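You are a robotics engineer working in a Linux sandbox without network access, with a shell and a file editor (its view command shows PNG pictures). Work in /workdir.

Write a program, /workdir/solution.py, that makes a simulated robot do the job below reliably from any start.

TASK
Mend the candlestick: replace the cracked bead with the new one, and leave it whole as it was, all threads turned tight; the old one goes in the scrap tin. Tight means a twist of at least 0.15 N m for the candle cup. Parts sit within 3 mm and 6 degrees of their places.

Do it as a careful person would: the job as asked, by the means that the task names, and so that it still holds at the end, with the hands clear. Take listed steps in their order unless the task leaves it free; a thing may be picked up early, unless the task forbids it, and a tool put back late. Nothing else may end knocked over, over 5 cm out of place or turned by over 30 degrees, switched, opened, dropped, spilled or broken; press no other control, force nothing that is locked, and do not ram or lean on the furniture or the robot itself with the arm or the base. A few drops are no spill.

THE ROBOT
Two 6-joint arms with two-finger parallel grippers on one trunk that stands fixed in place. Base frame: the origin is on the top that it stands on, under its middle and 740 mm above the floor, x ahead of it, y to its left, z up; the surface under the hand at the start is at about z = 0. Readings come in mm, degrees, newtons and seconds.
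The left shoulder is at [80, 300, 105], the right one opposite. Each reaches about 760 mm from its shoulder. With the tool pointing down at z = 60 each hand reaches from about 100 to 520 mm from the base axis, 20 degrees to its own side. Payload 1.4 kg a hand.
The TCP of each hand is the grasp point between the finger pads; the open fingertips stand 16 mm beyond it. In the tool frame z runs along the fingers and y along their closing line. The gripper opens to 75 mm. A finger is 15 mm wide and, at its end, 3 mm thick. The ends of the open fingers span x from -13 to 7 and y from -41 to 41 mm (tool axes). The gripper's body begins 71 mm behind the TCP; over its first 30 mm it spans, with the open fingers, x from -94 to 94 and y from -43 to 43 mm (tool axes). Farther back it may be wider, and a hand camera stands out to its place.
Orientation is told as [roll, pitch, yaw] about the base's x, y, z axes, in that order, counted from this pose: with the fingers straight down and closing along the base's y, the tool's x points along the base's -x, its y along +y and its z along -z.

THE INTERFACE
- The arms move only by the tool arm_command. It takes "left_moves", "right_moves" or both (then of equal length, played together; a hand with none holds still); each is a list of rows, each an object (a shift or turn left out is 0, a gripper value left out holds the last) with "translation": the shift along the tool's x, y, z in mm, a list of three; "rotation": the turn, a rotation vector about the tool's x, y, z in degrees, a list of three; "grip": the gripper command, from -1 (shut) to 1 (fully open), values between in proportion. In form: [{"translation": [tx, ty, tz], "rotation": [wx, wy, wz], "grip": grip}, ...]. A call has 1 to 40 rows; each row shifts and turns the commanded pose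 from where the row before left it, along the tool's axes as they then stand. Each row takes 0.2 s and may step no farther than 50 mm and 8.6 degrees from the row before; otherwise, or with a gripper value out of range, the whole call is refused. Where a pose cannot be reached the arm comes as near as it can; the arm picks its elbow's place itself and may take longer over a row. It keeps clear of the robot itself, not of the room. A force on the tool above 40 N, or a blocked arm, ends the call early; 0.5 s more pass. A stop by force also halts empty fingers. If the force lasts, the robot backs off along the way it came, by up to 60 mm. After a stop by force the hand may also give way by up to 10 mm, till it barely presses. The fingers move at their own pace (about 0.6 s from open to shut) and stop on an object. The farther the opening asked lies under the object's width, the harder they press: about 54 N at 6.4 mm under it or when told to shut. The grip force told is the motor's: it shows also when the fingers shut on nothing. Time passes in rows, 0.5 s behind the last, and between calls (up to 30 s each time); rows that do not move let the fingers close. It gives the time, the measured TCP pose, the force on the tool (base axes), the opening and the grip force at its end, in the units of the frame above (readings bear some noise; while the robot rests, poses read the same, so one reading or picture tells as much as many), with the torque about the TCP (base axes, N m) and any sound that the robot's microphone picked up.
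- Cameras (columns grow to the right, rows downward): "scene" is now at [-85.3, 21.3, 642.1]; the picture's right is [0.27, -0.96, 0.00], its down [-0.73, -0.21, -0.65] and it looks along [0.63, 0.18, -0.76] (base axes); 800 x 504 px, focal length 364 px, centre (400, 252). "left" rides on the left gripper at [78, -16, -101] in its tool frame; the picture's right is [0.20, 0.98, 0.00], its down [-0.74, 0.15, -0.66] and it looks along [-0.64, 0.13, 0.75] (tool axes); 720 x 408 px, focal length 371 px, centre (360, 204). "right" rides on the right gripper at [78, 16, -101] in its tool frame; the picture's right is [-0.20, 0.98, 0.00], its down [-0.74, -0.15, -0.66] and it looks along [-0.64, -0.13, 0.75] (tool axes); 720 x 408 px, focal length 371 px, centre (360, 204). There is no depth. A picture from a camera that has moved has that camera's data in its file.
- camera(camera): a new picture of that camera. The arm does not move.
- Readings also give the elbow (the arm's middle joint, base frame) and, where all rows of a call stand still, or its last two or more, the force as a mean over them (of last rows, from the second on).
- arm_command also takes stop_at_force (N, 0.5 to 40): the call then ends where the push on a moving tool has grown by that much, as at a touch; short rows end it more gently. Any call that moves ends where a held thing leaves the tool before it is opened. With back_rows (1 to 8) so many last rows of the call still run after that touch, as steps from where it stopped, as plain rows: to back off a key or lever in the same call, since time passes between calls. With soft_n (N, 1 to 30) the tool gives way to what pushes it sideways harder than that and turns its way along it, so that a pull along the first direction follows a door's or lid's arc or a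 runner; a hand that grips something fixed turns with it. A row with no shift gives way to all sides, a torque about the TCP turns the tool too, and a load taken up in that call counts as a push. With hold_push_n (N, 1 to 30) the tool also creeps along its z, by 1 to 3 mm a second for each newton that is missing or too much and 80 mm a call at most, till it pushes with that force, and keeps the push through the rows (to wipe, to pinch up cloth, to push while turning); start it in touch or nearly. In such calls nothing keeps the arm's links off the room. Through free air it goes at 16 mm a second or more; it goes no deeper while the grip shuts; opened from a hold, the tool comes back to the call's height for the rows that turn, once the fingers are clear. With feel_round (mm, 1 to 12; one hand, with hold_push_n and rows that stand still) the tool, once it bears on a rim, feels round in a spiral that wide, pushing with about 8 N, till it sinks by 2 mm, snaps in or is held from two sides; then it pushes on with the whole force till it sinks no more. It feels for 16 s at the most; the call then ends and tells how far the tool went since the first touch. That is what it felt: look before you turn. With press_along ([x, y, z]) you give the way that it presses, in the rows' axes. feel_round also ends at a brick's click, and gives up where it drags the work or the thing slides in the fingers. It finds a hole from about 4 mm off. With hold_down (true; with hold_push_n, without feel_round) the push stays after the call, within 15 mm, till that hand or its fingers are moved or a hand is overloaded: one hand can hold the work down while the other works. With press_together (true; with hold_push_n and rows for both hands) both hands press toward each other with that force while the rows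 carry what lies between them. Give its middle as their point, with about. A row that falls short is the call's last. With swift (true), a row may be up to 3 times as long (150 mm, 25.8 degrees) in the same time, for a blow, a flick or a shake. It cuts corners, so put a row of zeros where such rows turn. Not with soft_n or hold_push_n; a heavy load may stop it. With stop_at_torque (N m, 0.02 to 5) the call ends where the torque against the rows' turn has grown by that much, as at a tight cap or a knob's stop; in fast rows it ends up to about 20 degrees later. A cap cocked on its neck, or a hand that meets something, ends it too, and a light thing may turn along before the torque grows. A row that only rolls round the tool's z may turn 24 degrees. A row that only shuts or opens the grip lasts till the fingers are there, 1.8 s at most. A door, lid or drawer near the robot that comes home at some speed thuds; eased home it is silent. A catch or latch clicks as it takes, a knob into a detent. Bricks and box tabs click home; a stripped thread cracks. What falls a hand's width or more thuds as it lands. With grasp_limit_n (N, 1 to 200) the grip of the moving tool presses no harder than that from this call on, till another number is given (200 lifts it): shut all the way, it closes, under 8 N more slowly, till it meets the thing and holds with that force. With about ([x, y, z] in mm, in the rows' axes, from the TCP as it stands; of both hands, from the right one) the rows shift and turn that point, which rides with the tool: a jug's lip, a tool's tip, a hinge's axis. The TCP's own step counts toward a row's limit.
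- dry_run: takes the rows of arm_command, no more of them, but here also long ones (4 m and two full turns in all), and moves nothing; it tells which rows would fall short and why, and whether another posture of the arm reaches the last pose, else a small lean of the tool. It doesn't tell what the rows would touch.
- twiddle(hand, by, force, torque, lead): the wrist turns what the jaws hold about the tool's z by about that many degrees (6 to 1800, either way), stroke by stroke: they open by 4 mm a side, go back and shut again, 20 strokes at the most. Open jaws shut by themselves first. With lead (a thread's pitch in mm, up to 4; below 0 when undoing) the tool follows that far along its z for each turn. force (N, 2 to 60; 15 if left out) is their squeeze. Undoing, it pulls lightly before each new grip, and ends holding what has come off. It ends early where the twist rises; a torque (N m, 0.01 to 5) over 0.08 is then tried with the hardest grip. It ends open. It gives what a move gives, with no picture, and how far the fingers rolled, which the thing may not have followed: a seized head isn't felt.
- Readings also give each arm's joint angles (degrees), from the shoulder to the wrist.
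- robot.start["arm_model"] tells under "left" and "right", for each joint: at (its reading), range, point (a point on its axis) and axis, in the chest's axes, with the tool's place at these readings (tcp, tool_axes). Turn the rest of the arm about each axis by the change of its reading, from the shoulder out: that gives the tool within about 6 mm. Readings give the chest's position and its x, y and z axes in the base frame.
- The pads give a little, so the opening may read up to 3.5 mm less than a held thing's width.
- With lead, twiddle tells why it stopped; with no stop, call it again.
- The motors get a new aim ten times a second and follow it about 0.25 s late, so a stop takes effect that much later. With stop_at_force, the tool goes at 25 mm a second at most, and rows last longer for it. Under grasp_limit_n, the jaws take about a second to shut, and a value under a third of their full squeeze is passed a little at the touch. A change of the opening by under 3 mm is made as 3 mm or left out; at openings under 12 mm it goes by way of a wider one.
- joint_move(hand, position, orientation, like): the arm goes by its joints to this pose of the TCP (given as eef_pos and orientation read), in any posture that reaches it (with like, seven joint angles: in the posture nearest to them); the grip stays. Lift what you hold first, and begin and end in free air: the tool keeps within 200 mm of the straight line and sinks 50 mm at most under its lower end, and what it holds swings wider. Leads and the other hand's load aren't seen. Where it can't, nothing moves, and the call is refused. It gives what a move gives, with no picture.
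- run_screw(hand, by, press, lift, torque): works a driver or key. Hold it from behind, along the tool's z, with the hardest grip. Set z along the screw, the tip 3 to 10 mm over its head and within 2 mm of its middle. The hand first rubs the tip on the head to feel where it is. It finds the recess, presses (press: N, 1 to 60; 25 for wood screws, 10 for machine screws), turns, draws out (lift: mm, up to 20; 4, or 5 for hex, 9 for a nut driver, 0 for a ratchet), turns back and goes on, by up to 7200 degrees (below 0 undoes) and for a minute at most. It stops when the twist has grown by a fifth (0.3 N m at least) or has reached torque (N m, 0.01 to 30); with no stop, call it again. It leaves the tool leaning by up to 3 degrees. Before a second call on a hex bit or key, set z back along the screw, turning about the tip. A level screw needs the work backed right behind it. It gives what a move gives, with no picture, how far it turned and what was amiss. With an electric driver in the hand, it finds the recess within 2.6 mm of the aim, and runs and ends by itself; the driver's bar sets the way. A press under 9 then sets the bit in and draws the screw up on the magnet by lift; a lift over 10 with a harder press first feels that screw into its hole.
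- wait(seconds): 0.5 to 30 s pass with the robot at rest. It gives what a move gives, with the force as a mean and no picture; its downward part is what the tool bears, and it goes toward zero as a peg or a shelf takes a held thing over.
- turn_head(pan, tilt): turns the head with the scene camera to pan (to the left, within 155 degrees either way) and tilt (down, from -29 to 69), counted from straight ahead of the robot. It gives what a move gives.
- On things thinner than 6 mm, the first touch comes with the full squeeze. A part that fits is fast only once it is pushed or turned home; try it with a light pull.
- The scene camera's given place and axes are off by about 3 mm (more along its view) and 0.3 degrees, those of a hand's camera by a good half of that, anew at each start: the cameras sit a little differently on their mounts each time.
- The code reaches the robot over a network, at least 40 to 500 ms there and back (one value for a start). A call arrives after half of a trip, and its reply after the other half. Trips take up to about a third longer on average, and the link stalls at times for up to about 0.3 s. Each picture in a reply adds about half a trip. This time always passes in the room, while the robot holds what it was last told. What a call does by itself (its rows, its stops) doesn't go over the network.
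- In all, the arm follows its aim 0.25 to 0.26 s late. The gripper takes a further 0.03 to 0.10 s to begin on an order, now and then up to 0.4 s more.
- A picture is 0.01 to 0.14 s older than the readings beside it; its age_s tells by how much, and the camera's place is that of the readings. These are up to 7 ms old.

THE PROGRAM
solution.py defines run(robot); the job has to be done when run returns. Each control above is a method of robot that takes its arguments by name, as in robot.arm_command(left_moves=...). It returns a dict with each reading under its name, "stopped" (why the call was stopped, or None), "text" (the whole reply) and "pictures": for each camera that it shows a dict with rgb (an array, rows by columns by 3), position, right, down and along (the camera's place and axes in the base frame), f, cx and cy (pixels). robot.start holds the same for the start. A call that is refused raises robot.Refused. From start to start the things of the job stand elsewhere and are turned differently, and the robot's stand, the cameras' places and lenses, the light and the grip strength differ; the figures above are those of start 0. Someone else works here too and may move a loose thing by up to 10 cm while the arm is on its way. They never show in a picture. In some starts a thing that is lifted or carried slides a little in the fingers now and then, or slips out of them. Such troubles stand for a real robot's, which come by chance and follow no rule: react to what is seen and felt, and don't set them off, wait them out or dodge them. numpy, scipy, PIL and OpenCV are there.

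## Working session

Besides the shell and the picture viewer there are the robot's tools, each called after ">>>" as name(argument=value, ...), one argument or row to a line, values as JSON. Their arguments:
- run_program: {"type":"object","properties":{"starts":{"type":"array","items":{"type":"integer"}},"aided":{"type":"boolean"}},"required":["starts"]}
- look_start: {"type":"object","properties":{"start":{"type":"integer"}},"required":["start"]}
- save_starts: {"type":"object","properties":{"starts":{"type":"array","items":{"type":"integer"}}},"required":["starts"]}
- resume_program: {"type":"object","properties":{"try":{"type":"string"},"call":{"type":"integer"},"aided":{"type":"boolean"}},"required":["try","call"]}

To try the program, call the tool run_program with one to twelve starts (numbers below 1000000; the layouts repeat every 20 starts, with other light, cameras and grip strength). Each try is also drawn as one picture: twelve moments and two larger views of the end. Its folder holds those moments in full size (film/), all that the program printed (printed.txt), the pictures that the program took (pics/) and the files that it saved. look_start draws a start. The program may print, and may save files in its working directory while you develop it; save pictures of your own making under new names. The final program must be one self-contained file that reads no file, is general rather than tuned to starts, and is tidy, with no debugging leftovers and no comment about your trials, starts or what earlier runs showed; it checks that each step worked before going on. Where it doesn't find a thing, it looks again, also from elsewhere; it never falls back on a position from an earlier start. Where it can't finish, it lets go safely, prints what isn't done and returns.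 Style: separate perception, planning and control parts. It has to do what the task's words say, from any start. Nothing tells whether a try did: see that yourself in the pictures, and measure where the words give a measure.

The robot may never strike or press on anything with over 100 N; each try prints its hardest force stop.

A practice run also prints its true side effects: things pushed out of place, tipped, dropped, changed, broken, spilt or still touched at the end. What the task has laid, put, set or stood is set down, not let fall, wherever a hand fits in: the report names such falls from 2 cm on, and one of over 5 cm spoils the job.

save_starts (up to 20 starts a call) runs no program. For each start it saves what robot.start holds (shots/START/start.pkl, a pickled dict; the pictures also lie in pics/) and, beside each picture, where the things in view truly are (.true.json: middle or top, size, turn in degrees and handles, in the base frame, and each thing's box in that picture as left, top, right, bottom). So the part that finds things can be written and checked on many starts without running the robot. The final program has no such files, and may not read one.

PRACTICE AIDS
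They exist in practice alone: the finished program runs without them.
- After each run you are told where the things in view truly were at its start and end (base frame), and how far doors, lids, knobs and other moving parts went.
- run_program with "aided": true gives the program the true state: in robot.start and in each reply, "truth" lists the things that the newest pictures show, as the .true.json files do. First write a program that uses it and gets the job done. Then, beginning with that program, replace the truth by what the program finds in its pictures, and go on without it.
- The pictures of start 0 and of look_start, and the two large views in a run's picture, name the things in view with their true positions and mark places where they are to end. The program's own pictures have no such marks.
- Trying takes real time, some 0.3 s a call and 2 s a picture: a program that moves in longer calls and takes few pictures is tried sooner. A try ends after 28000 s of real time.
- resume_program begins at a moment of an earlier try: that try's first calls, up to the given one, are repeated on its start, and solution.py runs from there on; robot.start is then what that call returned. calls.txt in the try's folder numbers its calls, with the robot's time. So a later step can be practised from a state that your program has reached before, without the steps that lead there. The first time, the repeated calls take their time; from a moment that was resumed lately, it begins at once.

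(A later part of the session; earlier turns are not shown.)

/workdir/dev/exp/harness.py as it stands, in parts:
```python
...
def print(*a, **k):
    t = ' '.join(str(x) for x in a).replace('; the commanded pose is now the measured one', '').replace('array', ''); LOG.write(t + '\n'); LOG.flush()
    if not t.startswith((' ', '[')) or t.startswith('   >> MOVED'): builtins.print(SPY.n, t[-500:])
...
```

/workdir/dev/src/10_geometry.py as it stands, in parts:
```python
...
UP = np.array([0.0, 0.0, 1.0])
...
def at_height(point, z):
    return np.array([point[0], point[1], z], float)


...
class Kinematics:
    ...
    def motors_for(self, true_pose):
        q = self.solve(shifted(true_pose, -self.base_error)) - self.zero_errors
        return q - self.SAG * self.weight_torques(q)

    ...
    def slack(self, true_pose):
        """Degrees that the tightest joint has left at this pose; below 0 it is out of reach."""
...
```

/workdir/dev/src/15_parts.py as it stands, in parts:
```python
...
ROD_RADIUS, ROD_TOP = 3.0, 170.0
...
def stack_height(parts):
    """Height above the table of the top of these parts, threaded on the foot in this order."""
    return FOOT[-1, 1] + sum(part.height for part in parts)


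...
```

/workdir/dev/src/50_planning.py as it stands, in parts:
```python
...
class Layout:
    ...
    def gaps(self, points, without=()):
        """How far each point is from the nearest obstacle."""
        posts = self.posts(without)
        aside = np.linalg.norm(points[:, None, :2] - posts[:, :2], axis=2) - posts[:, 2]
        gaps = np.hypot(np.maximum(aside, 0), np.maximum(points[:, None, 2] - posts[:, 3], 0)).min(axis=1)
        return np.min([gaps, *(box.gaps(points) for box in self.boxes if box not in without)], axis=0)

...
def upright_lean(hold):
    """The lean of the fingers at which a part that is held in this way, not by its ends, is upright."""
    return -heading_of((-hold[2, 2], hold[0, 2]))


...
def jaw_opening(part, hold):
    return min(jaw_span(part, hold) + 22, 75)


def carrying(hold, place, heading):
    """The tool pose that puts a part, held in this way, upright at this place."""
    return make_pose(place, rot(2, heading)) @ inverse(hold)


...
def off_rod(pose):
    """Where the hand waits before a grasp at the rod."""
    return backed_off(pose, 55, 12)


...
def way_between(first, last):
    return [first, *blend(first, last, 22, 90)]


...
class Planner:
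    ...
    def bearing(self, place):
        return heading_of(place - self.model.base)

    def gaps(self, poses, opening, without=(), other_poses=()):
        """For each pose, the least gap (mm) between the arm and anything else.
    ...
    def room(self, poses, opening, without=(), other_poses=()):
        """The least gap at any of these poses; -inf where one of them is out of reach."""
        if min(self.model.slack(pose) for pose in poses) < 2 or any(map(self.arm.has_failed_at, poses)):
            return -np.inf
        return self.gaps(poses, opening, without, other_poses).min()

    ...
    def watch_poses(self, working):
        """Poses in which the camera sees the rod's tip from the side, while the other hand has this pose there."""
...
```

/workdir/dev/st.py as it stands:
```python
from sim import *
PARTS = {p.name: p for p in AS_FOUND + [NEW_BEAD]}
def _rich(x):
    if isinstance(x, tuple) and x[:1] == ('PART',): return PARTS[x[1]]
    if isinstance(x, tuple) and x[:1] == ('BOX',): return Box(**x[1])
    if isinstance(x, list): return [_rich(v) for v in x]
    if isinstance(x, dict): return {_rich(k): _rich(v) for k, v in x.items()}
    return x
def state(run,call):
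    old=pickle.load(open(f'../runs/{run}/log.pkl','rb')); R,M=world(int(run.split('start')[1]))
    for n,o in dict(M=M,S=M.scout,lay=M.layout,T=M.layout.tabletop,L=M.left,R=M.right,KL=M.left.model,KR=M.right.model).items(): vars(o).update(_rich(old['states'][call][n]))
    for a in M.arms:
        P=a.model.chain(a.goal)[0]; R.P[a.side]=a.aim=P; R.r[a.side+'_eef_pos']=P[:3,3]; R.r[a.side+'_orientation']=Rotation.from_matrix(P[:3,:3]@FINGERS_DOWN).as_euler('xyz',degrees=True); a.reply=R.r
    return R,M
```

>>> run_program(
  starts=[55,56,57,58,59,60,61,62,63,64,65,66],
  aided=true,
)

```text
start 55: the program ran to its end; ended at 1655 s after 823 calls; force stops 0; side effects: none; picture: runs/052_start55/film.png
truly, at the start (base frame, mm): candlestick foot middle [179.0, 0.0, 85.0], turned -147.0 degrees; new bead middle [299.0, 230.0, 22.0], turned -93.0 degrees; silver collar middle [179.0, 0.0, 70.0], turned -147.0 degrees; silver baluster middle [179.0, 0.0, 96.0], turned -147.0 degrees; silver collar middle [179.0, 0.0, 122.0], turned -147.0 degrees; drip pan middle [179.0, 0.0, 155.0], turned -147.0 degrees; candle cup middle [179.0, 0.0, 180.0], turned -147.0 degrees; cracked bead middle [179.0, 0.0, 50.0], turned -147.0 degrees; stick tin top [313.0, -180.0, 4.0], turned -76.0 degrees; black bead pad middle [299.0, 230.0, 4.0], turned -93.0 degrees; scrap tin middle [313.0, -180.0, 14.0], turned -76.0 degrees; candlestick leaflet middle [597.0, 31.0, 133.0], turned -99.0 degrees
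truly, at the end (base frame, mm): candlestick foot middle [170.0, -12.0, 85.0], turned -135.0 degrees; new bead middle [170.0, -11.0, 50.0], turned -127.0 degrees; silver collar middle [170.0, -12.0, 70.0], turned -129.0 degrees; silver baluster middle [170.0, -12.0, 96.0], turned -159.0 degrees; silver collar middle [170.0, -12.0, 122.0], turned -108.0 degrees; jasper bead middle [170.0, -12.0, 138.0], turned -86.0 degrees; drip pan middle [170.0, -12.0, 155.0], turned -144.0 degrees; candle cup middle [170.0, -12.0, 180.0], turned -152.0 degrees; cracked bead middle [297.0, -180.0, 18.0], turned 134.0 degrees; stick tin top [313.0, -180.0, 4.0], turned -76.0 degrees; black bead pad middle [301.0, 228.0, 4.0], turned -93.0 degrees; scrap tin middle [313.0, -180.0, 14.0], turned -76.0 degrees
224 SLIP ['silver collar'] [178.0, 2.6, 172.5] [([177.0, 1.0, 70.0], 0), ([177.0, 1.0, 122.0], 0)]
224 Trouble: stopped in row 10 (left hand): the held thing left the tool.
251    >> MOVED candle cup [271.0, 84.0, 19.0] [178.0, 117.0, 19.0] 0
341 SLIP ['new bead'] [161.1, 12.9, 188.1] [([170.0, -10.0, 50.0], 0)]
341 Trouble: stopped in row 6 (left hand): the held thing left the tool.
391 Trouble: the lower collar did not find the rod.
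565 Trouble: the candle cup is not where it was.
814 CUP -0.13 -17.0 from 39.0
823 The candlestick is mended, and the cracked bead is in the scrap tin.
823 END 823 1654.1 139 cpu 114

start 56: the program ran to its end; ended at 1296 s after 611 calls; force stops 0; side effects: none; picture: runs/052_start56/film.png
truly, at the start (base frame, mm): candlestick foot middle [384.0, 106.0, 85.0], turned -93.0 degrees; new bead middle [304.0, 286.0, 22.0], turned -90.0 degrees; silver collar middle [384.0, 106.0, 70.0], turned -93.0 degrees; silver baluster middle [384.0, 106.0, 96.0], turned -93.0 degrees; silver collar middle [384.0, 106.0, 122.0], turned -93.0 degrees; drip pan middle [384.0, 106.0, 155.0], turned -93.0 degrees; candle cup middle [384.0, 106.0, 180.0], turned -93.0 degrees; cracked bead middle [384.0, 106.0, 50.0], turned -93.0 degrees; stick tin top [317.0, -98.0, 4.0], turned -97.0 degrees; black bead pad middle [304.0, 286.0, 4.0], turned -90.0 degrees; scrap tin middle [317.0, -98.0, 14.0], turned -97.0 degrees; candlestick leaflet middle [594.0, 30.0, 133.0], turned -98.0 degrees
truly, at the end (base frame, mm): candlestick foot middle [387.0, 110.0, 85.0], turned -92.0 degrees; new bead middle [386.0, 110.0, 50.0], turned -161.0 degrees; silver collar middle [387.0, 110.0, 70.0], turned -94.0 degrees; silver baluster middle [387.0, 110.0, 96.0], turned -94.0 degrees; silver collar middle [387.0, 110.0, 122.0], turned -93.0 degrees; jasper bead middle [387.0, 109.0, 138.0], turned -94.0 degrees; drip pan middle [387.0, 109.0, 155.0], turned -79.0 degrees; candle cup middle [387.0, 110.0, 180.0], turned -133.0 degrees; cracked bead middle [315.0, -94.0, 21.0], turned -89.0 degrees; stick tin top [317.0, -98.0, 4.0], turned -97.0 degrees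; black bead pad middle [304.0, 286.0, 4.0], turned -90.0 degrees; scrap tin middle [317.0, -98.0, 14.0], turned -97.0 degrees
231    >> MOVED candle cup [438.0, 218.0, 19.0] [481.0, 183.0, 19.0] 0
462 Trouble: the candle cup is not where it was.
600 CUP -0.18 -41.0 from 18.0
611 The candlestick is mended, and the cracked bead is in the scrap tin.
611 END 611 1294.5 119 cpu 69

start 57: the program ran to its end; ended at 1227 s after 591 calls; force stops 0; side effects: none; picture: runs/052_start57/film.png
truly, at the start (base frame, mm): candlestick foot middle [280.0, 71.0, 85.0], turned -61.0 degrees; new bead middle [303.0, 229.0, 22.0], turned -80.0 degrees; silver collar middle [280.0, 71.0, 70.0], turned -61.0 degrees; silver baluster middle [280.0, 71.0, 96.0], turned -61.0 degrees; silver collar middle [280.0, 71.0, 122.0], turned -61.0 degrees; drip pan middle [280.0, 71.0, 155.0], turned -61.0 degrees; candle cup middle [280.0, 71.0, 180.0], turned -61.0 degrees; cracked bead middle [280.0, 71.0, 50.0], turned -61.0 degrees; stick tin top [322.0, -234.0, 4.0], turned -65.0 degrees; scrap tin middle [322.0, -234.0, 14.0], turned -65.0 degrees; black bead pad middle [303.0, 229.0, 4.0], turned -80.0 degrees; candlestick leaflet middle [566.0, 67.0, 133.0], turned -108.0 degrees
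truly, at the end (base frame, mm): candlestick foot middle [280.0, 71.0, 85.0], turned -60.0 degrees; new bead middle [280.0, 70.0, 50.0], turned -152.0 degrees; silver collar middle [281.0, 71.0, 70.0], turned -62.0 degrees; silver baluster middle [281.0, 70.0, 96.0], turned -76.0 degrees; silver collar middle [281.0, 70.0, 122.0], turned -62.0 degrees; jasper bead middle [280.0, 70.0, 138.0], turned -63.0 degrees; drip pan middle [280.0, 70.0, 155.0], turned -62.0 degrees; candle cup middle [280.0, 71.0, 180.0], turned -116.0 degrees; cracked bead middle [308.0, -230.0, 18.0], turned -122.0 degrees; stick tin top [322.0, -234.0, 4.0], turned -65.0 degrees; black bead pad middle [303.0, 229.0, 4.0], turned -80.0 degrees; scrap tin middle [322.0, -234.0, 14.0], turned -65.0 degrees
580 CUP -0.18 -56.0 from 0.0
591 The candlestick is mended, and the cracked bead is in the scrap tin.
591 END 591 1226.2 113 cpu 67

start 58: the program ran to its end; ended at 1453 s after 695 calls; force stops 0; side effects: none; picture: runs/052_start58/film.png
truly, at the start (base frame, mm): candlestick foot middle [390.0, 93.0, 85.0], turned -88.0 degrees; new bead middle [296.0, 288.0, 22.0], turned -82.0 degrees; silver collar middle [390.0, 93.0, 70.0], turned -88.0 degrees; silver baluster middle [390.0, 93.0, 96.0], turned -88.0 degrees; silver collar middle [390.0, 93.0, 122.0], turned -88.0 degrees; jasper bead middle [390.0, 93.0, 138.0], turned -88.0 degrees; drip pan middle [390.0, 93.0, 155.0], turned -88.0 degrees; candle cup middle [390.0, 93.0, 180.0], turned -88.0 degrees; cracked bead middle [390.0, 93.0, 50.0], turned -88.0 degrees; stick tin top [313.0, -137.0, 4.0], turned -94.0 degrees; black bead pad middle [296.0, 288.0, 4.0], turned -82.0 degrees; scrap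 tin middle [313.0, -137.0, 14.0], turned -94.0 degrees; candlestick leaflet middle [597.0, 101.0, 133.0], turned -99.0 degrees
truly, at the end (base frame, mm): candlestick foot middle [391.0, 95.0, 85.0], turned -87.0 degrees; new bead middle [391.0, 95.0, 50.0], turned -156.0 degrees; silver collar middle [391.0, 95.0, 70.0], turned -66.0 degrees; silver baluster middle [392.0, 95.0, 96.0], turned -140.0 degrees; silver collar middle [391.0, 95.0, 122.0], turned -86.0 degrees; jasper bead middle [391.0, 95.0, 138.0], turned -103.0 degrees; drip pan middle [391.0, 95.0, 155.0], turned -73.0 degrees; candle cup middle [391.0, 95.0, 180.0], turned -139.0 degrees; cracked bead middle [304.0, -142.0, 18.0], turned -64.0 degrees; stick tin top [313.0, -137.0, 4.0], turned -94.0 degrees; black bead pad middle [296.0, 288.0, 4.0], turned -82.0 degrees; scrap tin middle [313.0, -137.0, 14.0], turned -94.0 degrees
325    >> MOVED silver baluster [176.0, 14.0, 20.0] [232.0, -9.0, 20.0] 0
326 Trouble: the baluster is not where it was.
355 SLIP ['silver baluster'] [315.5, 52.8, 181.2] [([201.0, 13.0, 14.0], 84)]
355 Trouble: stopped in row 9 (left hand): the held thing left the tool.
539 Trouble: the candle cup did not find the rod.
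684 CUP -0.19 -52.0 from 8.0
695 The candlestick is mended, and the cracked bead is in the scrap tin.
695 END 695 1452.1 143 cpu 121

start 59: the program ran to its end; ended at 1304 s after 588 calls; force stops 0; side effects: none; picture: runs/052_start59/film.png
truly, at the start (base frame, mm): candlestick foot middle [322.0, 50.0, 85.0], turned -84.0 degrees; new bead middle [232.0, 313.0, 22.0], turned -91.0 degrees; silver collar middle [322.0, 50.0, 70.0], turned -84.0 degrees; silver baluster middle [322.0, 50.0, 96.0], turned -84.0 degrees; silver collar middle [322.0, 50.0, 122.0], turned -84.0 degrees; drip pan middle [322.0, 50.0, 155.0], turned -84.0 degrees; candle cup middle [322.0, 50.0, 180.0], turned -84.0 degrees; cracked bead middle [322.0, 50.0, 50.0], turned -84.0 degrees; stick tin top [197.0, -137.0, 4.0], turned -116.0 degrees; black bead pad middle [232.0, 313.0, 4.0], turned -91.0 degrees; candlestick leaflet middle [511.0, 117.0, 133.0], turned -88.0 degrees; scrap tin middle [197.0, -137.0, 14.0], turned -116.0 degrees
truly, at the end (base frame, mm): candlestick foot middle [320.0, 49.0, 85.0], turned -84.0 degrees; new bead middle [321.0, 50.0, 50.0], turned -127.0 degrees; silver collar middle [321.0, 49.0, 70.0], turned -88.0 degrees; silver baluster middle [320.0, 50.0, 96.0], turned -100.0 degrees; silver collar middle [320.0, 49.0, 122.0], turned -88.0 degrees; jasper bead middle [320.0, 49.0, 138.0], turned -87.0 degrees; drip pan middle [321.0, 49.0, 155.0], turned -71.0 degrees; candle cup middle [320.0, 49.0, 180.0], turned -149.0 degrees; cracked bead middle [196.0, -140.0, 21.0], turned -82.0 degrees; stick tin top [198.0, -137.0, 4.0], turned -116.0 degrees; black bead pad middle [232.0, 313.0, 4.0], turned -91.0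 degrees; scrap tin middle [198.0, -137.0, 14.0], turned -116.0 degrees; candlestick leaflet middle [511.0, 117.0, 133.0], turned -88.0 degrees
577 CUP -0.19 -65.0 from -8.0
588 The candlestick is mended, and the cracked bead is in the scrap tin.
588 END 588 1302.3 113 cpu 71

start 60: the program ran to its end; ended at 1358 s after 662 calls; force stops 0; side effects: none; picture: runs/052_start60/film.png
truly, at the start (base frame, mm): candlestick foot middle [310.0, 150.0, 85.0], turned -117.0 degrees; new bead middle [328.0, 350.0, 22.0], turned -95.0 degrees; silver collar middle [310.0, 150.0, 70.0], turned -117.0 degrees; silver baluster middle [310.0, 150.0, 96.0], turned -117.0 degrees; silver collar middle [310.0, 150.0, 122.0], turned -117.0 degrees; drip pan middle [310.0, 150.0, 155.0], turned -117.0 degrees; candle cup middle [310.0, 150.0, 180.0], turned -117.0 degrees; cracked bead middle [310.0, 150.0, 50.0], turned -117.0 degrees; stick tin top [304.0, -136.0, 4.0], turned -80.0 degrees; black bead pad middle [328.0, 350.0, 4.0], turned -95.0 degrees; scrap tin middle [304.0, -136.0, 14.0], turned -80.0 degrees; candlestick leaflet middle [611.0, 62.0, 133.0], turned -85.0 degrees
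truly, at the end (base frame, mm): candlestick foot middle [303.0, 166.0, 85.0], turned -112.0 degrees; new bead middle [303.0, 166.0, 50.0], turned -133.0 degrees; silver collar middle [304.0, 166.0, 70.0], turned -161.0 degrees; silver baluster middle [303.0, 165.0, 96.0], turned -118.0 degrees; silver collar middle [303.0, 165.0, 122.0], turned -97.0 degrees; jasper bead middle [303.0, 165.0, 138.0], turned -112.0 degrees; drip pan middle [303.0, 165.0, 155.0], turned -111.0 degrees; candle cup middle [303.0, 166.0, 180.0], turned -172.0 degrees; cracked bead middle [297.0, -138.0, 18.0], turned -136.0 degrees; stick tin top [304.0, -136.0, 4.0], turned -80.0 degrees; black bead pad middle [328.0, 350.0, 4.0], turned -95.0 degrees; scrap tin middle [304.0, -136.0, 14.0], turned -80.0 degrees
293 Trouble: the new bead did not go down the rod.
471 SLIP ['drip pan'] [384.4, 16.0, 36.8] [([386.0, 7.0, 7.0], 0)]
471 Trouble: stopped in row 6 (left hand): the held thing left the tool.
650 CUP -0.17 -60.0 from -9.0
662 The candlestick is mended, and the cracked bead is in the scrap tin.
662 END 662 1357.6 130 cpu 98

start 61: the program ran to its end; ended at 1283 s after 616 calls; force stops 0; side effects: none; picture: runs/052_start61/film.png
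truly, at the start (base frame, mm): candlestick foot middle [226.0, -52.0, 85.0], turned -103.0 degrees; new bead middle [277.0, 211.0, 22.0], turned -92.0 degrees; silver collar middle [226.0, -52.0, 70.0], turned -103.0 degrees; silver baluster middle [226.0, -52.0, 96.0], turned -103.0 degrees; silver collar middle [226.0, -52.0, 122.0], turned -103.0 degrees; drip pan middle [226.0, -52.0, 155.0], turned -103.0 degrees; candle cup middle [226.0, -52.0, 180.0], turned -103.0 degrees; cracked bead middle [226.0, -52.0, 50.0], turned -103.0 degrees; stick tin top [285.0, -207.0, 4.0], turned -70.0 degrees; scrap tin middle [285.0, -207.0, 14.0], turned -70.0 degrees; black bead pad middle [277.0, 211.0, 4.0], turned -92.0 degrees; candlestick leaflet middle [518.0, -7.0, 133.0], turned -80.0 degrees
truly, at the end (base frame, mm): candlestick foot middle [228.0, -49.0, 85.0], turned -105.0 degrees; new bead middle [228.0, -49.0, 50.0], turned 179.0 degrees; silver collar middle [228.0, -50.0, 70.0], turned -107.0 degrees; silver baluster middle [228.0, -50.0, 96.0], turned -107.0 degrees; silver collar middle [228.0, -50.0, 122.0], turned -103.0 degrees; jasper bead middle [228.0, -50.0, 138.0], turned -103.0 degrees; drip pan middle [228.0, -50.0, 155.0], turned -87.0 degrees; candle cup middle [228.0, -49.0, 180.0], turned -147.0 degrees; cracked bead middle [273.0, -207.0, 18.0], turned 148.0 degrees; stick tin top [285.0, -207.0, 4.0], turned -70.0 degrees; black bead pad middle [277.0, 211.0, 4.0], turned -92.0 degrees; scrap tin middle [285.0, -207.0, 14.0], turned -70.0 degrees
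603 CUP -0.14 -42.0 from 12.0
616 The candlestick is mended, and the cracked bead is in the scrap tin.
616 END 616 1282.3 112 cpu 76

start 62: the program ran to its end; ended at 1273 s after 616 calls; force stops 0; side effects: none; picture: runs/052_start62/film.png
truly, at the start (base frame, mm): candlestick foot middle [193.0, 152.0, 85.0], turned -61.0 degrees; new bead middle [256.0, 341.0, 22.0], turned -85.0 degrees; silver collar middle [193.0, 152.0, 70.0], turned -61.0 degrees; silver baluster middle [193.0, 152.0, 96.0], turned -61.0 degrees; silver collar middle [193.0, 152.0, 122.0], turned -61.0 degrees; drip pan middle [193.0, 152.0, 155.0], turned -61.0 degrees; candle cup middle [193.0, 152.0, 180.0], turned -61.0 degrees; cracked bead middle [193.0, 152.0, 50.0], turned -61.0 degrees; stick tin top [332.0, -65.0, 4.0], turned -66.0 degrees; black bead pad middle [256.0, 341.0, 4.0], turned -85.0 degrees; candlestick leaflet middle [553.0, 174.0, 133.0], turned -98.0 degrees; scrap tin middle [332.0, -65.0, 14.0], turned -66.0 degrees
truly, at the end (base frame, mm): candlestick foot middle [193.0, 150.0, 85.0], turned -58.0 degrees; new bead middle [193.0, 149.0, 50.0], turned 108.0 degrees; silver collar middle [193.0, 149.0, 70.0], turned -59.0 degrees; silver baluster middle [193.0, 149.0, 96.0], turned -64.0 degrees; silver collar middle [193.0, 149.0, 122.0], turned -64.0 degrees; jasper bead middle [193.0, 149.0, 138.0], turned -59.0 degrees; drip pan middle [193.0, 149.0, 155.0], turned -46.0 degrees; candle cup middle [193.0, 150.0, 180.0], turned -104.0 degrees; cracked bead middle [320.0, -71.0, 18.0], turned -93.0 degrees; stick tin top [332.0, -65.0, 4.0], turned -66.0 degrees; black bead pad middle [256.0, 341.0, 4.0], turned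 -85.0 degrees; candlestick leaflet middle [553.0, 174.0, 133.0], turned -98.0 degrees
606 CUP -0.19 -46.0 from 12.0
616 The candlestick is mended, and the cracked bead is in the scrap tin.
616 END 616 1272.3 119 cpu 69

start 63: the program ran to its end; ended at 1634 s after 803 calls; force stops 0; side effects: none; picture: runs/052_start63/film.png
truly, at the start (base frame, mm): candlestick foot middle [127.0, 107.0, 85.0], turned -104.0 degrees; silver collar middle [127.0, 107.0, 70.0], turned -104.0 degrees; silver baluster middle [127.0, 107.0, 96.0], turned -104.0 degrees; silver collar middle [127.0, 107.0, 122.0], turned -104.0 degrees; drip pan middle [127.0, 107.0, 155.0], turned -104.0 degrees; candle cup middle [127.0, 107.0, 180.0], turned -104.0 degrees; cracked bead middle [127.0, 107.0, 50.0], turned -104.0 degrees; stick tin top [204.0, -48.0, 4.0], turned -117.0 degrees; candlestick leaflet middle [470.0, 174.0, 133.0], turned -104.0 degrees; black bead pad middle [199.0, 367.0, 4.0], turned -92.0 degrees; scrap tin middle [204.0, -48.0, 14.0], turned -117.0 degrees
truly, at the end (base frame, mm): candlestick foot middle [125.0, 108.0, 85.0], turned -104.0 degrees; new bead middle [124.0, 108.0, 50.0], turned 19.0 degrees; silver collar middle [125.0, 108.0, 70.0], turned -103.0 degrees; silver baluster middle [401.0, 536.0, 20.0], turned -101.0 degrees; silver collar middle [385.0, 580.0, 6.0], turned 42.0 degrees; jasper bead middle [404.0, 446.0, 10.0], turned -23.0 degrees; drip pan middle [225.0, 567.0, 7.0], turned 13.0 degrees; candle cup middle [277.0, 79.0, 19.0], turned -35.0 degrees; cracked bead middle [195.0, -59.0, 18.0], turned -137.0 degrees; stick tin top [204.0, -48.0, 4.0], turned -117.0 degrees; black bead pad middle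 [199.0, 367.0, 4.0], turned -92.0 degrees; candlestick leaflet middle [470.0, 174.0, 133.0], turned -104.0 degrees
401 Trouble: the hands have no room at the candlestick.
427 Trouble: the hands have no room at the candlestick.
455 Trouble: the hands have no room at the candlestick.
481 Trouble: the hands have no room at the candlestick.
508 Trouble: the hands have no room at the candlestick.
535 Trouble: the hands have no room at the candlestick.
564 Trouble: the hands have no room at the candlestick.
592 Trouble: the hands have no room at the candlestick.
619 Trouble: the hands have no room at the candlestick.
644 Trouble: the hands have no room at the candlestick.
671 Trouble: the hands have no room at the candlestick.
696 Trouble: the hands have no room at the candlestick.
725 Trouble: the hands have no room at the candlestick.
752 Trouble: the hands have no room at the candlestick.
771 Trouble: the baluster is not where it was.
791 Trouble: the hands have no room at the candlestick.
803 Not done: the baluster is not on the rod; the upper collar is not on the rod; the red bead is not on the rod; the drip pan is not on the rod; the candle cup is not on the rod; the candle cup has not been turned tight.
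803 END 803 1634.4 153 cpu 102

start 64: the program ran to its end; ended at 1517 s after 737 calls; force stops 0; side effects: none; picture: runs/052_start64/film.png
truly, at the start (base frame, mm): candlestick foot middle [243.0, 39.0, 85.0], turned -68.0 degrees; new bead middle [297.0, 199.0, 22.0], turned -73.0 degrees; silver collar middle [243.0, 39.0, 70.0], turned -68.0 degrees; silver baluster middle [243.0, 39.0, 96.0], turned -68.0 degrees; silver collar middle [243.0, 39.0, 122.0], turned -68.0 degrees; drip pan middle [243.0, 39.0, 155.0], turned -68.0 degrees; candle cup middle [243.0, 39.0, 180.0], turned -68.0 degrees; cracked bead middle [243.0, 39.0, 50.0], turned -68.0 degrees; stick tin top [316.0, -184.0, 4.0], turned -67.0 degrees; black bead pad middle [297.0, 199.0, 4.0], turned -73.0 degrees; scrap tin middle [316.0, -184.0, 14.0], turned -67.0 degrees; candlestick leaflet middle [587.0, 88.0, 133.0], turned -91.0 degrees
truly, at the end (base frame, mm): candlestick foot middle [245.0, 40.0, 85.0], turned -62.0 degrees; new bead middle [245.0, 40.0, 50.0], turned -145.0 degrees; silver collar middle [246.0, 40.0, 70.0], turned -65.0 degrees; silver baluster middle [246.0, 40.0, 96.0], turned -65.0 degrees; silver collar middle [246.0, 39.0, 122.0], turned -77.0 degrees; jasper bead middle [246.0, 39.0, 138.0], turned -49.0 degrees; drip pan middle [245.0, 39.0, 155.0], turned -48.0 degrees; candle cup middle [245.0, 40.0, 180.0], turned -123.0 degrees; cracked bead middle [297.0, -184.0, 18.0], turned -85.0 degrees; stick tin top [316.0, -184.0, 4.0], turned -67.0 degrees; black bead pad middle [297.0, 199.0, 4.0], turned -73.0 degrees; scrap tin middle [316.0, -184.0, 14.0], turned -67.0 degrees
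249 Trouble: the lower collar is not where it was.
427 Trouble: the upper collar did not find the rod.
726 CUP -0.23 -61.0 from -1.0
737 The candlestick is mended, and the cracked bead is in the scrap tin.
737 END 737 1516.2 126 cpu 86

start 65: the program ran to its end; ended at 3636 s after 1185 calls; force stops 0; side effects: none; picture: runs/052_start65/film.png
truly, at the start (base frame, mm): candlestick foot middle [313.0, 192.0, 85.0], turned -106.0 degrees; new bead middle [313.0, 305.0, 22.0], turned -107.0 degrees; silver collar middle [313.0, 192.0, 70.0], turned -106.0 degrees; silver baluster middle [313.0, 192.0, 96.0], turned -106.0 degrees; silver collar middle [313.0, 192.0, 122.0], turned -106.0 degrees; drip pan middle [313.0, 192.0, 155.0], turned -106.0 degrees; candle cup middle [313.0, 192.0, 180.0], turned -106.0 degrees; cracked bead middle [313.0, 192.0, 50.0], turned -106.0 degrees; stick tin top [259.0, -103.0, 4.0], turned -100.0 degrees; black bead pad middle [313.0, 305.0, 4.0], turned -107.0 degrees; candlestick leaflet middle [540.0, 163.0, 133.0], turned -82.0 degrees; scrap tin middle [259.0, -103.0, 14.0], turned -100.0 degrees
truly, at the end (base frame, mm): candlestick foot middle [316.0, 189.0, 85.0], turned -106.0 degrees; new bead middle [316.0, 189.0, 50.0], turned -118.0 degrees; silver collar middle [316.0, 188.0, 70.0], turned -105.0 degrees; silver baluster middle [316.0, 189.0, 96.0], turned -148.0 degrees; silver collar middle [316.0, 188.0, 122.0], turned -92.0 degrees; jasper bead middle [316.0, 189.0, 138.0], turned -122.0 degrees; drip pan middle [316.0, 188.0, 155.0], turned -106.0 degrees; candle cup middle [316.0, 189.0, 180.0], turned 179.0 degrees; cracked bead middle [253.0, -107.0, 18.0], turned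 -122.0 degrees; stick tin top [259.0, -103.0, 4.0], turned -100.0 degrees; black bead pad middle [313.0, 305.0, 4.0], turned -107.0 degrees; scrap tin middle [259.0, -103.0, 14.0], turned -100.0 degrees; candlestick leaflet middle [540.0, 163.0, 133.0], turned -82.0 degrees
332    >> MOVED silver baluster [241.0, 549.0, 20.0] [226.0, 609.0, 20.0] 0
333    >> MOVED silver baluster [226.0, 609.0, 20.0] [220.0, 637.0, 20.0] 0
333 Trouble: the baluster is not where it was.
334    >> MOVED silver baluster [220.0, 637.0, 20.0] [218.0, 645.0, 20.0] 0
474 Trouble: the baluster was not found.
612 Trouble: the baluster was not found.
755 Trouble: the baluster was not found.
848 Trouble: the hands have no room at the baluster.
856 Trouble: the baluster is not where it was.
1173 CUP -0.24 -75.0 from -15.0
1185 The candlestick is mended, and the cracked bead is in the scrap tin.
1185 END 1185 3635.8 360 cpu 1373

start 66: the program ran to its end; ended at 1411 s after 575 calls; force stops 0; side effects: none; picture: runs/052_start66/film.png
truly, at the start (base frame, mm): candlestick foot middle [342.0, 126.0, 85.0], turned -111.0 degrees; new bead middle [332.0, 270.0, 22.0], turned -97.0 degrees; silver collar middle [342.0, 126.0, 70.0], turned -111.0 degrees; silver baluster middle [342.0, 126.0, 96.0], turned -111.0 degrees; silver collar middle [342.0, 126.0, 122.0], turned -111.0 degrees; drip pan middle [342.0, 126.0, 155.0], turned -111.0 degrees; candle cup middle [342.0, 126.0, 180.0], turned -111.0 degrees; cracked bead middle [342.0, 126.0, 50.0], turned -111.0 degrees; stick tin top [330.0, -94.0, 4.0], turned -66.0 degrees; black bead pad middle [332.0, 270.0, 4.0], turned -97.0 degrees; scrap tin middle [330.0, -94.0, 14.0], turned -66.0 degrees; candlestick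 leaflet middle [579.0, 89.0, 133.0], turned -102.0 degrees
truly, at the end (base frame, mm): candlestick foot middle [345.0, 127.0, 85.0], turned -109.0 degrees; new bead middle [345.0, 127.0, 50.0], turned -91.0 degrees; silver collar middle [346.0, 127.0, 70.0], turned -108.0 degrees; silver baluster middle [346.0, 127.0, 96.0], turned -107.0 degrees; silver collar middle [346.0, 127.0, 122.0], turned -107.0 degrees; jasper bead middle [346.0, 127.0, 138.0], turned -36.0 degrees; drip pan middle [346.0, 127.0, 155.0], turned -110.0 degrees; candle cup middle [345.0, 127.0, 180.0], turned -160.0 degrees; cracked bead middle [322.0, -96.0, 18.0], turned -129.0 degrees; stick tin top [330.0, -94.0, 4.0], turned -66.0 degrees; black bead pad middle [332.0, 270.0, 4.0], turned -97.0 degrees; scrap tin middle [330.0, -94.0, 14.0], turned -66.0 degrees
564 CUP -0.17 -51.0 from 1.0
575 The candlestick is mended, and the cracked bead is in the scrap tin.
575 END 575 1408.7 113 cpu 62
```

```bash
cd /workdir/dev; cat > t65.py <<'E'
from st import *
run,call=sys.argv[1],int(sys.argv[2])
R,M=state(run,call); S=M.scout; a=[x for x in M.arms if x.held][0]; R.r[a.side+'_grip_width']=2*a.held.radius-1; lay=M.layout; w=a.other; part=a.held
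print(part.name,lay.stick,upright_lean(a.hold),[(k.name,v[:2,3].round()) for k,v in lay.loose.items()])
lowest=stack_height(lay.threaded)+part.slide; seat=lay.stick+lowest*UP; P=S.plan[a]
for off in range(-75,76,15):
    h=P.bearing(seat)+off; seated=carrying(a.hold,seat,h); poses=[*way_between(seated, off_rod(seated)), carrying(a.hold, at_height(seat, M.CLEAR_OF_ROD), h)]
    print(off,round(P.room(poses,jaw_opening(part,a.hold),['stack']),1),[round(a.model.slack(p)) for p in poses],P.gaps(poses,jaw_opening(part,a.hold),['stack']).round(),a.model.motors_for(seated).round(),len(list(S.plan[w].watch_poses(carrying(a.hold, at_height(seat, ROD_TOP - 12), h)))))
E
grep -m2 -B1 "no room" ../runs/052_start63/log.txt; ./py t65.py 052_start63 $(grep -m1 -B1 "no room" ../runs/052_start63/log.txt | head -1 | sed 's/\[\([0-9]*\).*/\1/')
```

```text
[401 798s] thread_on left baluster
Trouble: the hands have no room at the candlestick.
--
[427 858s] thread_on left baluster
Trouble: the hands have no room at the candlestick.
baluster [118.69 108.43   1.5 ] 44.901923919673365 [('candle cup', array([268.,  83.])), ('drip pan', array([215., 557.])), ('red bead', array([392., 440.])), ('upper collar', array([306., 541.]))]
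-75 -inf [3, -1, -5, -9, -23] [57. 61. 66. 72. 90.] [  43.  -11.  121.   85.   46. -109.] 0
-60 -inf [13, 7, 2, -3, -12] [57. 61. 66. 72. 93.] [ 42. -21. 128.  75.  44. -90.] 0
-45 -inf [21, 17, 10, 3, 0] [40. 43. 49. 57. 85.] [ 43. -32. 134.  64.  46. -68.] 0
-30 7.5 [15, 17, 18, 11, 12] [ 9.  8. 11. 17. 72.] [ 48. -42. 139.  54.  53. -45.] 0
-15 -21.1 [12, 12, 14, 16, 20] [-12. -19. -21. -19.  63.] [ 56. -50. 143.  47.  67. -23.] 0
0 -23.8 [10, 11, 11, 13, 24] [-10. -18. -23. -24.  68.] [ 68. -54. 144.  45.  85.  -2.] 0
15 5.2 [11, 11, 13, 7, 22] [10.  5.  5.  9. 65.] [ 81. -52. 144.  46. 105.  18.] 0
30 -inf [14, 10, 2, -8, 15] [38. 37. 39. 44. 43.] [ 91. -45. 141.  51. 121.  39.] 0
45 -inf [12, 5, -3, -11, 5] [10. 12. 22. 38. 11.] [ 96. -35. 136.  60. 130.  62.] 0
60 -inf [10, 3, -3, -9, -8] [-18. -17.  -7.   9. -17.] [ 98. -25. 130.  71. 134.  84.] 0
75 -inf [6, 1, -3, -7, -19] [-40. -44. -39. -24. -39.] [ 98. -15. 123.  82. 133. 105.] 0
```

```bash
cd /workdir/dev; for r in 55 60; do echo == $r; grep -B3 ">> foot" ../runs/052_start$r/log.txt | grep -E "^\[|>> foot" | cut -c1-120; done; for r in 55 58 60 64; do echo == $r; grep -B22 -E "did not (find|go down)" ../runs/052_start$r/log.txt | grep -v "find_rod\|find_in_jaws" | cut -c1-170 | tail -14; done
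```

```text
== 55
[197 374s] take_from_rod
   >> foot 204 [179.0, 0.0, 85.0] [177.0, 1.0, 85.0] 0
   >> foot 296 [177.0, 1.0, 85.0] [170.0, -10.0, 85.0] 0
   >> foot 800 [170.0, -10.0, 85.0] [170.0, -12.0, 85.0] 0
== 60
   >> foot 293 [310.0, 150.0, 85.0] [337.0, 143.0, 86.0] 2
[293 591s] recover
   >> foot 294 [337.0, 143.0, 86.0] [301.0, 165.0, 85.0] 0
   >> foot 632 [301.0, 165.0, 85.0] [303.0, 166.0, 85.0] 0
== 55
   feel [ 3.2  2.4 -0.2] goal [3.7 4.7] [-0.1, -0.8, 4.7] (([-2., -3.,  0.]), 1, 0)
   feel [-2.3 -2.5  0.1] goal [-4.5 -3.9] [2.2, 0.6, 5.3] (([-5., -7.,  0.]), 2, 0)
   feel [ 1.1 -1.3 -0.2] goal [ 5.9 -2. ] [-1.6, -0.5, 1.4] (([-4., -6.,  0.]), 1, 0)
   feel [-2.1 -1.5 -0. ] goal [-7.3  2.4] [1.8, -1.8, 4.8] (([-5., -6.,  0.]), 3, 0)
   feel [ 1.6 -2.1 -0.2] goal [ 6.2 -4.9] [-2.3, 1.5, 2.4] (([-4., -7.,  0.]), 2, 0)
   feel [-0.8  5.9 -0.3] goal [-1.6  7.8] [1.8, -2.5, 4.5] (([-6.,  1.,  0.]), 1, 0)
   feel [-1.4 -2.9 -0.2] goal [ 0.2 -6.7] [-0.8, 3.1, 3.3] (([-5., -7.,  0.]), 2, 0)
   feel [ 2.8  2.  -0.1] goal [6.2 3.9] [0.0, -1.7, 4.3] (([-3., -4.,  0.]), 1, 0)
   feel [-4.  -3.2 -0.1] goal [-6.8 -4.2] [2.2, 0.2, 6.0] (([-6., -8.,  0.]), 3, 0)
   feel [ 4.   1.3 -0.2] goal [7.6 1.6] [-1.1, 0.2, 3.8] (([-2., -4.,  0.]), 1, 0)
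   feel [-1.8  1.   0.1] goal [-7.1  3.8] [2.2, -1.3, 4.6] (([-4., -4.,  0.]), 3, 0)
   feel [ 2.4 -0.2 -0.1] goal [ 6.7 -5.3] [-1.8, 1.8, 2.9] (([-3., -5.,  0.]), 2, 0)
   feel [1.6 6.3 0. ] goal [1.3 8.6] [0.6, -1.8, 3.9] (([-4.,  1.,  0.]), 1, 0)
Trouble: the lower collar did not find the rod.
== 58
   feel [ 0.6 -2.9 -1.6] goal [ 2.3 -4. ] [-2.2, 1.6, 2.2] (([-1. , -2. ,  0.2]), 4, 0)
   feel [-1.8  1.9 -2. ] goal [-1.8  4.7] [1.0, -1.8, 4.6] (([-3. ,  0. ,  0.2]), 3, 0)
   feel [-3.  -2.5 -1.9] goal [-3.7 -4.5] [-0.6, 2.8, 2.7] (([-2. , -1. ,  0.2]), 3, 0)
   feel [ 0.3  1.3 -1.9] goal [3.8 4.7] [-1.2, -0.8, 4.2] (([-1. , -1. ,  0.2]), 0, 0)
   feel [-4.5 -1.8 -1.9] goal [-6.8 -4. ] [1.9, -0.2, 4.1] (([-3. , -1. , -0.8]), 5, 0)
   feel [ 5.1 -1.9 -2.2] goal [ 7.5 -1.2] [-1.7, 0.3, 1.6] (([ 1. , -2. ,  0.2]), 8, 0)
   feel [-3.6 -0.5 -1.9] goal [-6.4  2.3] [3.5, -2.5, 3.8] (([-3. ,  0. ,  0.2]), 1, 0)
   feel [ 0.1 -4.3 -2.3] goal [ 1.3 -7.1] [-2.0, 1.5, 2.9] (([-1. , -3. ,  0.2]), 2, 0)
   feel [-0.3  2.7 -2. ] goal [-1.3  7.2] [2.2, -3.2, 4.8] (([-2. ,  1. ,  0.2]), 1, 0)
   feel [-1.4 -2.7 -1.9] goal [-1.4 -8.3] [-0.7, 1.2, 4.1] (([-2. ,  0. ,  0.2]), 3, 0)
   feel [ 2.1  3.  -1.7] goal [6.5 5.5] [0.0, -1.4, 3.3] (([-1. ,  1. ,  0.2]), 2, 0)
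   feel [-2.7 -1.5 -1.6] goal [-7.4 -4.4] [2.7, -0.5, 3.9] (([-2. ,  1. ,  0.2]), 2, 0)
   feel [ 4.  -0.6 -6.2] goal [ 7.6 -4.3] [-2.8, 1.5, 2.3] (([ 1. ,  0. , -5.8]), 1, 1)
Trouble: the candle cup did not find the rod.
== 60
   box (110, 90, 28) [ 292.5 -134.     0. ] 99 (([-11.5,   2. ]), np.float64(-1.0))
   -> True
[266 533s] take_from_table new bead
   lying new bead tilt 0 h 0 (1.7s) #[50, 51] 0.51 at [318.8 348.4  10.8] d [-4.2 -2.3  2.8] | new bead err [-9.2 -1.6  2.8] t0 y-95.0
   confirm_part #[52] 0.50 at [319.2 349.9  10. ] d [ 0.4  1.6 -0.9] | new bead err [-8.8 -0.1  2. ] t0 y-95.0
   width -1.3999999999999986
[279 558s] thread_on left new bead
   offset [0.5 0.8 8.4] ('true', ([0., 2.]), np.float64(9.0), 7) hold [-2.1  0.2  9.5]
[287 574s] _feel_for_hole left  new bead
   feel [ -3.7   1.  -10.1] goal [-0.  0.] [0.8, -1.8, 0.7] (([ -2.,   0., -11.]), 7, 1)
   passes 0 [ -3.4   1.5 -10.1]
   offset [-0.6 -1.2 -8.7] ('true', ([-1., -1.]), np.float64(-12.0), 6) hold [-4.8  0.3  6.4]
   >> foot 293 [310.0, 150.0, 85.0] [337.0, 143.0, 86.0] 2
Trouble: the new bead did not go down the rod.
== 64
   offset [ 0.8 -0.3 -9. ] ('true', ([-1.,  0.]), np.float64(-12.0), 2) hold [-3.3 -0.4  8.9]
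   confirm_stick #[78] 0.37 at [236.5  39.4  -3.9] d [-0.4 -0.3 -0.4] | candlestick foot err [-6.5 -0.6 -3.9] t0 y-66.0
[401 862s] take_from_table upper collar
   lying upper collar tilt 0 h 0 (0.8s) #[79, 80] 0.47 at [371.4 343.4  -6.9] d [-0.9  1.1  0.1] | silver collar err [-14.6  -0.6  -6.9] t0 y-2.0
   confirm_part #[81] 0.50 at [371.5 343.2  -6.7] d [ 0.1 -0.1  0.1] | silver collar err [-14.5  -0.8  -6.7] t0 y-2.0
   width -1.1000000000000014
[415 888s] thread_on left upper collar
   offset [0.4 0.2 8.8] ('true', ([ 1., -3.]), np.float64(10.0), 2) hold [-0.  -0.6  9.5]
[424 907s] _feel_for_hole left  upper collar
   feel [-1.9  0.2 -2.2] goal [-0.  0.] [-0.2, -0.7, 4.7] (([ 0., -3.,  0.]), 2, 0)
   feel [-0.6  0.5 -2.9] goal [ 3.7 -1. ] [-2.9, 0.7, 4.4] (([ 1., -4.,  0.]), 1, 0)
   >> foot 427 [243.0, 40.0, 85.0] [241.0, 43.0, 87.0] 2
   feel [ -7.1   7.6 -14.7] goal [-5.1  3.6] [2.2, -1.9, 1.7] (([ -2.,   3., -15.]), 3, 2)
Trouble: the upper collar did not find the rod.
```

```bash
cd /workdir/dev; grep -B8 ">> foot 296" ../runs/052_start55/log.txt | cut -c1-170; grep -B32 "did not find" ../runs/052_start55/log.txt | grep -v "feel" | cut -c1-170; echo; sed -n '/MOVED silver baluster/,$p' ../runs/052_start65/log.txt | grep -E "changed|Trouble|silver baluster err \[ ?-? ?[0-9.]+ +-?[0-9]\." | cut -c1-200 | head -30
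```

```text
   confirm_stick #[44] 0.36 at [172.7  -3.9  -0. ] d [-0.7 -0.3  0. ] | candlestick foot err [-3.3 -4.9 -0. ] t0 y-147.0
   width -1.8999999999999986
[276 530s] park left lower collar
   confirm_part #[45] 0.51 at [355.5 408.8  -3.8] d [-0.5  1.  -3.8] | silver collar err [-3.5  0.8 -3.8] t0 y-57.0
[286 546s] take_from_rod
   locate_stick #[46] 0.44 at [168.7   4.6   1.7] d [-4.   8.5  1.7] | candlestick foot err [-7.3  3.6  1.7] t0 y-147.0
   confirm_stick #[47] 0.35 at [168.9   4.6   2.9] d [0.1 0.  1.2] | candlestick foot err [-7.1  3.6  2.9] t0 y-147.0
   width -1.1999999999999957
   >> foot 296 [177.0, 1.0, 85.0] [170.0, -10.0, 85.0] 0
   locate_stick #[58] 0.35 at [163.9 -17.1  -1. ] d [-2.7 -5.5 -1. ] | candlestick foot err [-6.1 -7.1 -1. ] t0 y-139.0
[348 673s] find new bead
[348 673s] finds_on_rod new bead
   locate_stick #[59] 0.36 at [163.8 -17.6  -1.7] d [-0.2 -0.5 -1.7] | candlestick foot err [-6.2 -7.6 -1.7] t0 y-139.0
   -> True
[350 680s] take_from_table lower collar
   lying lower collar tilt 0 h 0 (1.0s) #[60, 61] 0.48 at [350.6 406.3  -1.9] d [-4.9 -2.4  1.9] | silver collar err [-8.4 -1.7 -1.9] t0 y-57.0
   confirm_part #[62] 0.52 at [350.7 406.1  -1.7] d [ 0.1 -0.2  0.1] | silver collar err [-8.3 -1.9 -1.7] t0 y-57.0
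   width -1.6999999999999993
[365 707s] thread_on left lower collar
   find_rod #[63] 0.44 at [164.4 -14.6   1.6] d [0.  0.  3.2] | candlestick foot err [-5.6 -4.6  1.6] t0 y-139.0
   find_rod #[64] 0.46 at [164.6 -14.5   2.8] d [0.1 0.  4.5] | candlestick foot err [-5.4 -4.5  2.8] t0 y-139.0
   find_in_jaws #[64] 0.35 at [164.1 -17.5 178.7] d [-0.1 -0.2  1.1] | silver collar err [-1.9  0.5  3.7] t2 y167.0
   find_in_jaws #[63] 0.38 at [164.5 -17.6 177.2] d [ 0.4 -0.1 -1.5] | silver collar err [-1.5  0.3  2.2] t2 y167.0
   offset [-0.3 -3.4  5.9] ('true', ([-4., -8.]), np.float64(5.0), 2) hold [ 2.8  0.2 11.4]
Trouble: the lower collar did not find the rod.

Trouble: the baluster is not where it was.
   changed 27 75 [([ 243., -109.]), ([319., 329.]), ([395., 263.]), ([306., 246.]), ([289., 483.]), ([362., 631.]), ([312., 404.]), ([374.,  30.]), ([407., 221.]), ([480., 634.]), ([372., -59.]), ([38
   changed 28 84 [([ 243., -107.]), ([319., 329.]), ([198., 641.]), ([304., 246.]), ([405., 212.]), ([374.,  30.]), ([296., 482.]), ([369., -59.]), ([391.,  87.]), ([329., 154.]), ([397., 276.])]
   lying baluster tilt 0 h 0 (0.9s) #[85, 86] 0.17 at [204.6 643.5   7.3] d [ 6.6  2.7 15.3] | silver baluster err [-13.4  -1.5   7.3] t0 y-42.0
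   lying baluster tilt 0 h 0 (0.6s) #[85, 86] 0.15 at [204.5 643.6   7.2] d [-23.5   2.9  15.2] | silver baluster err [-13.5  -1.4   7.2] t0 y-42.0
   lying baluster tilt 0 h 0 (0.7s) #[85, 86] 0.18 at [204.6 643.4   7.5] d [ -8.4 -23.3  15.5] | silver baluster err [-13.4  -1.6   7.5] t0 y-42.0
   lying baluster tilt 0 h 0 (0.9s) #[85, 86] 0.17 at [204.6 643.4   7.2] d [-0.  -0.1 -0.2] | silver baluster err [-13.4  -1.6   7.2] t0 y-42.0
   changed 29 89 [([ 243., -109.]), ([321., 330.]), ([ 613., -231.]), ([ 564., -232.]), ([395., 265.]), ([493., 639.]), ([ 462., -295.]), ([304., 246.]), ([289., 483.]), ([312., 404.]), ([407., 219.])
   lying baluster tilt 74 h -85 (1.2s) #[100, 101] 0.00 at [146.4 662.1  13.8] d [ 1.5 57.2 21.8] | silver baluster err [-70.   -2.1  -0.7] t0 y-42.0
   lying baluster tilt 64 h -110 (1.1s) #[110, 111] 0.00 at [355.3 663.8   6.7] d [ 1.8 48.2 14.7] | silver baluster err [131.1   1.9  -4.6] t0 y-42.0
   lying baluster tilt 74 h -130 (1.2s) #[110, 111] -0.03 at [360.9 652.8  18.5] d [37.4 73.7 -9.9] | silver baluster err [130.6  -6.9   4.1] t0 y-42.0
   lying baluster tilt 74 h -105 (1.1s) #[112, 113] 0.00 at [253.5 668.7   0.8] d [ 3.6 20.5  8.8] | silver baluster err [ 30.5   5.1 -13.7] t0 y-42.0
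   lying baluster tilt 74 h -100 (1.1s) #[112, 113] 0.00 at [303.9 662.    3.2] d [ 9.  39.8 11.2] | silver baluster err [ 82.5  -1.9 -11.3] t0 y-42.0
   lying baluster tilt 0 h 0 (0.8s) #[114, 115] 0.19 at [204.6 644.7   6.5] d [  4.7 -24.9  14.5] | silver baluster err [-13.4  -0.3   6.5] t0 y-42.0
   lying baluster tilt 0 h 0 (0.5s) #[114, 115] 0.16 at [204.6 643.3   7.6] d [19.7 -0.3 15.6] | silver baluster err [-13.4  -1.7   7.6] t0 y-42.0
   lying baluster tilt 0 h 0 (0.5s) #[114, 115] 0.16 at [204.6 643.3   7.4] d [-10.3  -0.3  15.4] | silver baluster err [-13.4  -1.7   7.4] t0 y-42.0
   lying baluster tilt 0 h 0 (0.6s) #[114, 115] 0.18 at [204.9 643.7   7.2] d [ 0.3 -1.   0.7] | silver baluster err [-13.1  -1.3   7.2] t0 y-42.0
   lying baluster tilt 84 h -95 (2.1s) #[116, 117] 0.00 at [138.3 670.1   5.3] d [18.4 22.  13.3] | silver baluster err [-81.5   5.3 -12.6] t0 y-42.0
   lying baluster tilt 84 h -95 (1.3s) #[116, 117] 0.01 at [152.9 671.9   4.6] d [ 3.  23.8 12.6] | silver baluster err [-66.9   7.1 -13.3] t0 y-42.0
   lying baluster tilt 84 h -100 (1.3s) #[116, 117] 0.01 at [143.6 667.7   6.5] d [ 8.7 -6.5 14.5] | silver baluster err [-77.9   3.1 -11.4] t0 y-42.0
   lying baluster tilt 84 h -95 (1.4s) #[116, 117] -0.00 at [113.8 672.4   5. ] d [ 8.9 50.3 13. ] | silver baluster err [-106.     7.6  -12.9] t0 y-42.0
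   lying baluster tilt 84 h -95 (1.6s) #[116, 117] 0.01 at [152.7 670.9   5. ] d [ 1.6 18.8 18.3] | silver baluster err [-67.    6.1 -12.9] t0 y-42.0
   lying baluster tilt 74 h -85 (1.4s) #[118, 119] -0.01 at [ 96.6 655.2  23.7] d [20.3 39.6 31.7] | silver baluster err [-119.7   -9.     9.2] t0 y-42.0
   lying baluster tilt 64 h -100 (1.2s) #[118, 119] 0.00 at [ 58.4 669.    6.6] d [12.1 53.4 14.6] | silver baluster err [-162.8    6.3   -4.6] t0 y-42.0
Trouble: the baluster was not found.
   changed 27 135 [([ 243., -109.]), ([319., 329.]), ([395., 263.]), ([362., 628.]), ([306., 246.]), ([291., 482.]), ([312., 404.]), ([480., 634.]), ([407., 221.]), ([374.,  30.]), ([372., -59.]), ([3
   lying baluster tilt 69 h -115 (2.4s) #[140, 141] 0.02 at [347.1 667.7   3.9] d [-14.7  39.3  11.9] | silver baluster err [121.2   5.8  -9. ] t0 y-42.0
   changed 28 144 [([ 243., -107.]), ([319., 329.]), ([198., 641.]), ([304., 246.]), ([298., 483.]), ([374.,  30.]), ([369., -59.]), ([391.,  87.]), ([329., 154.]), ([408., 210.]), ([265., 140.]), ([3
   lying baluster tilt 0 h 0 (1.2s) #[145, 146] 0.18 at [204.3 643.1   7.4] d [ 6.2  2.4 15.4] | silver baluster err [-13.7  -1.9   7.4] t0 y-42.0
   lying baluster tilt 0 h 0 (0.9s) #[145, 146] 0.19 at [204.3 642.9   7.2] d [-23.8   2.2  15.2] | silver baluster err [-13.7  -2.1   7.2] t0 y-42.0
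```

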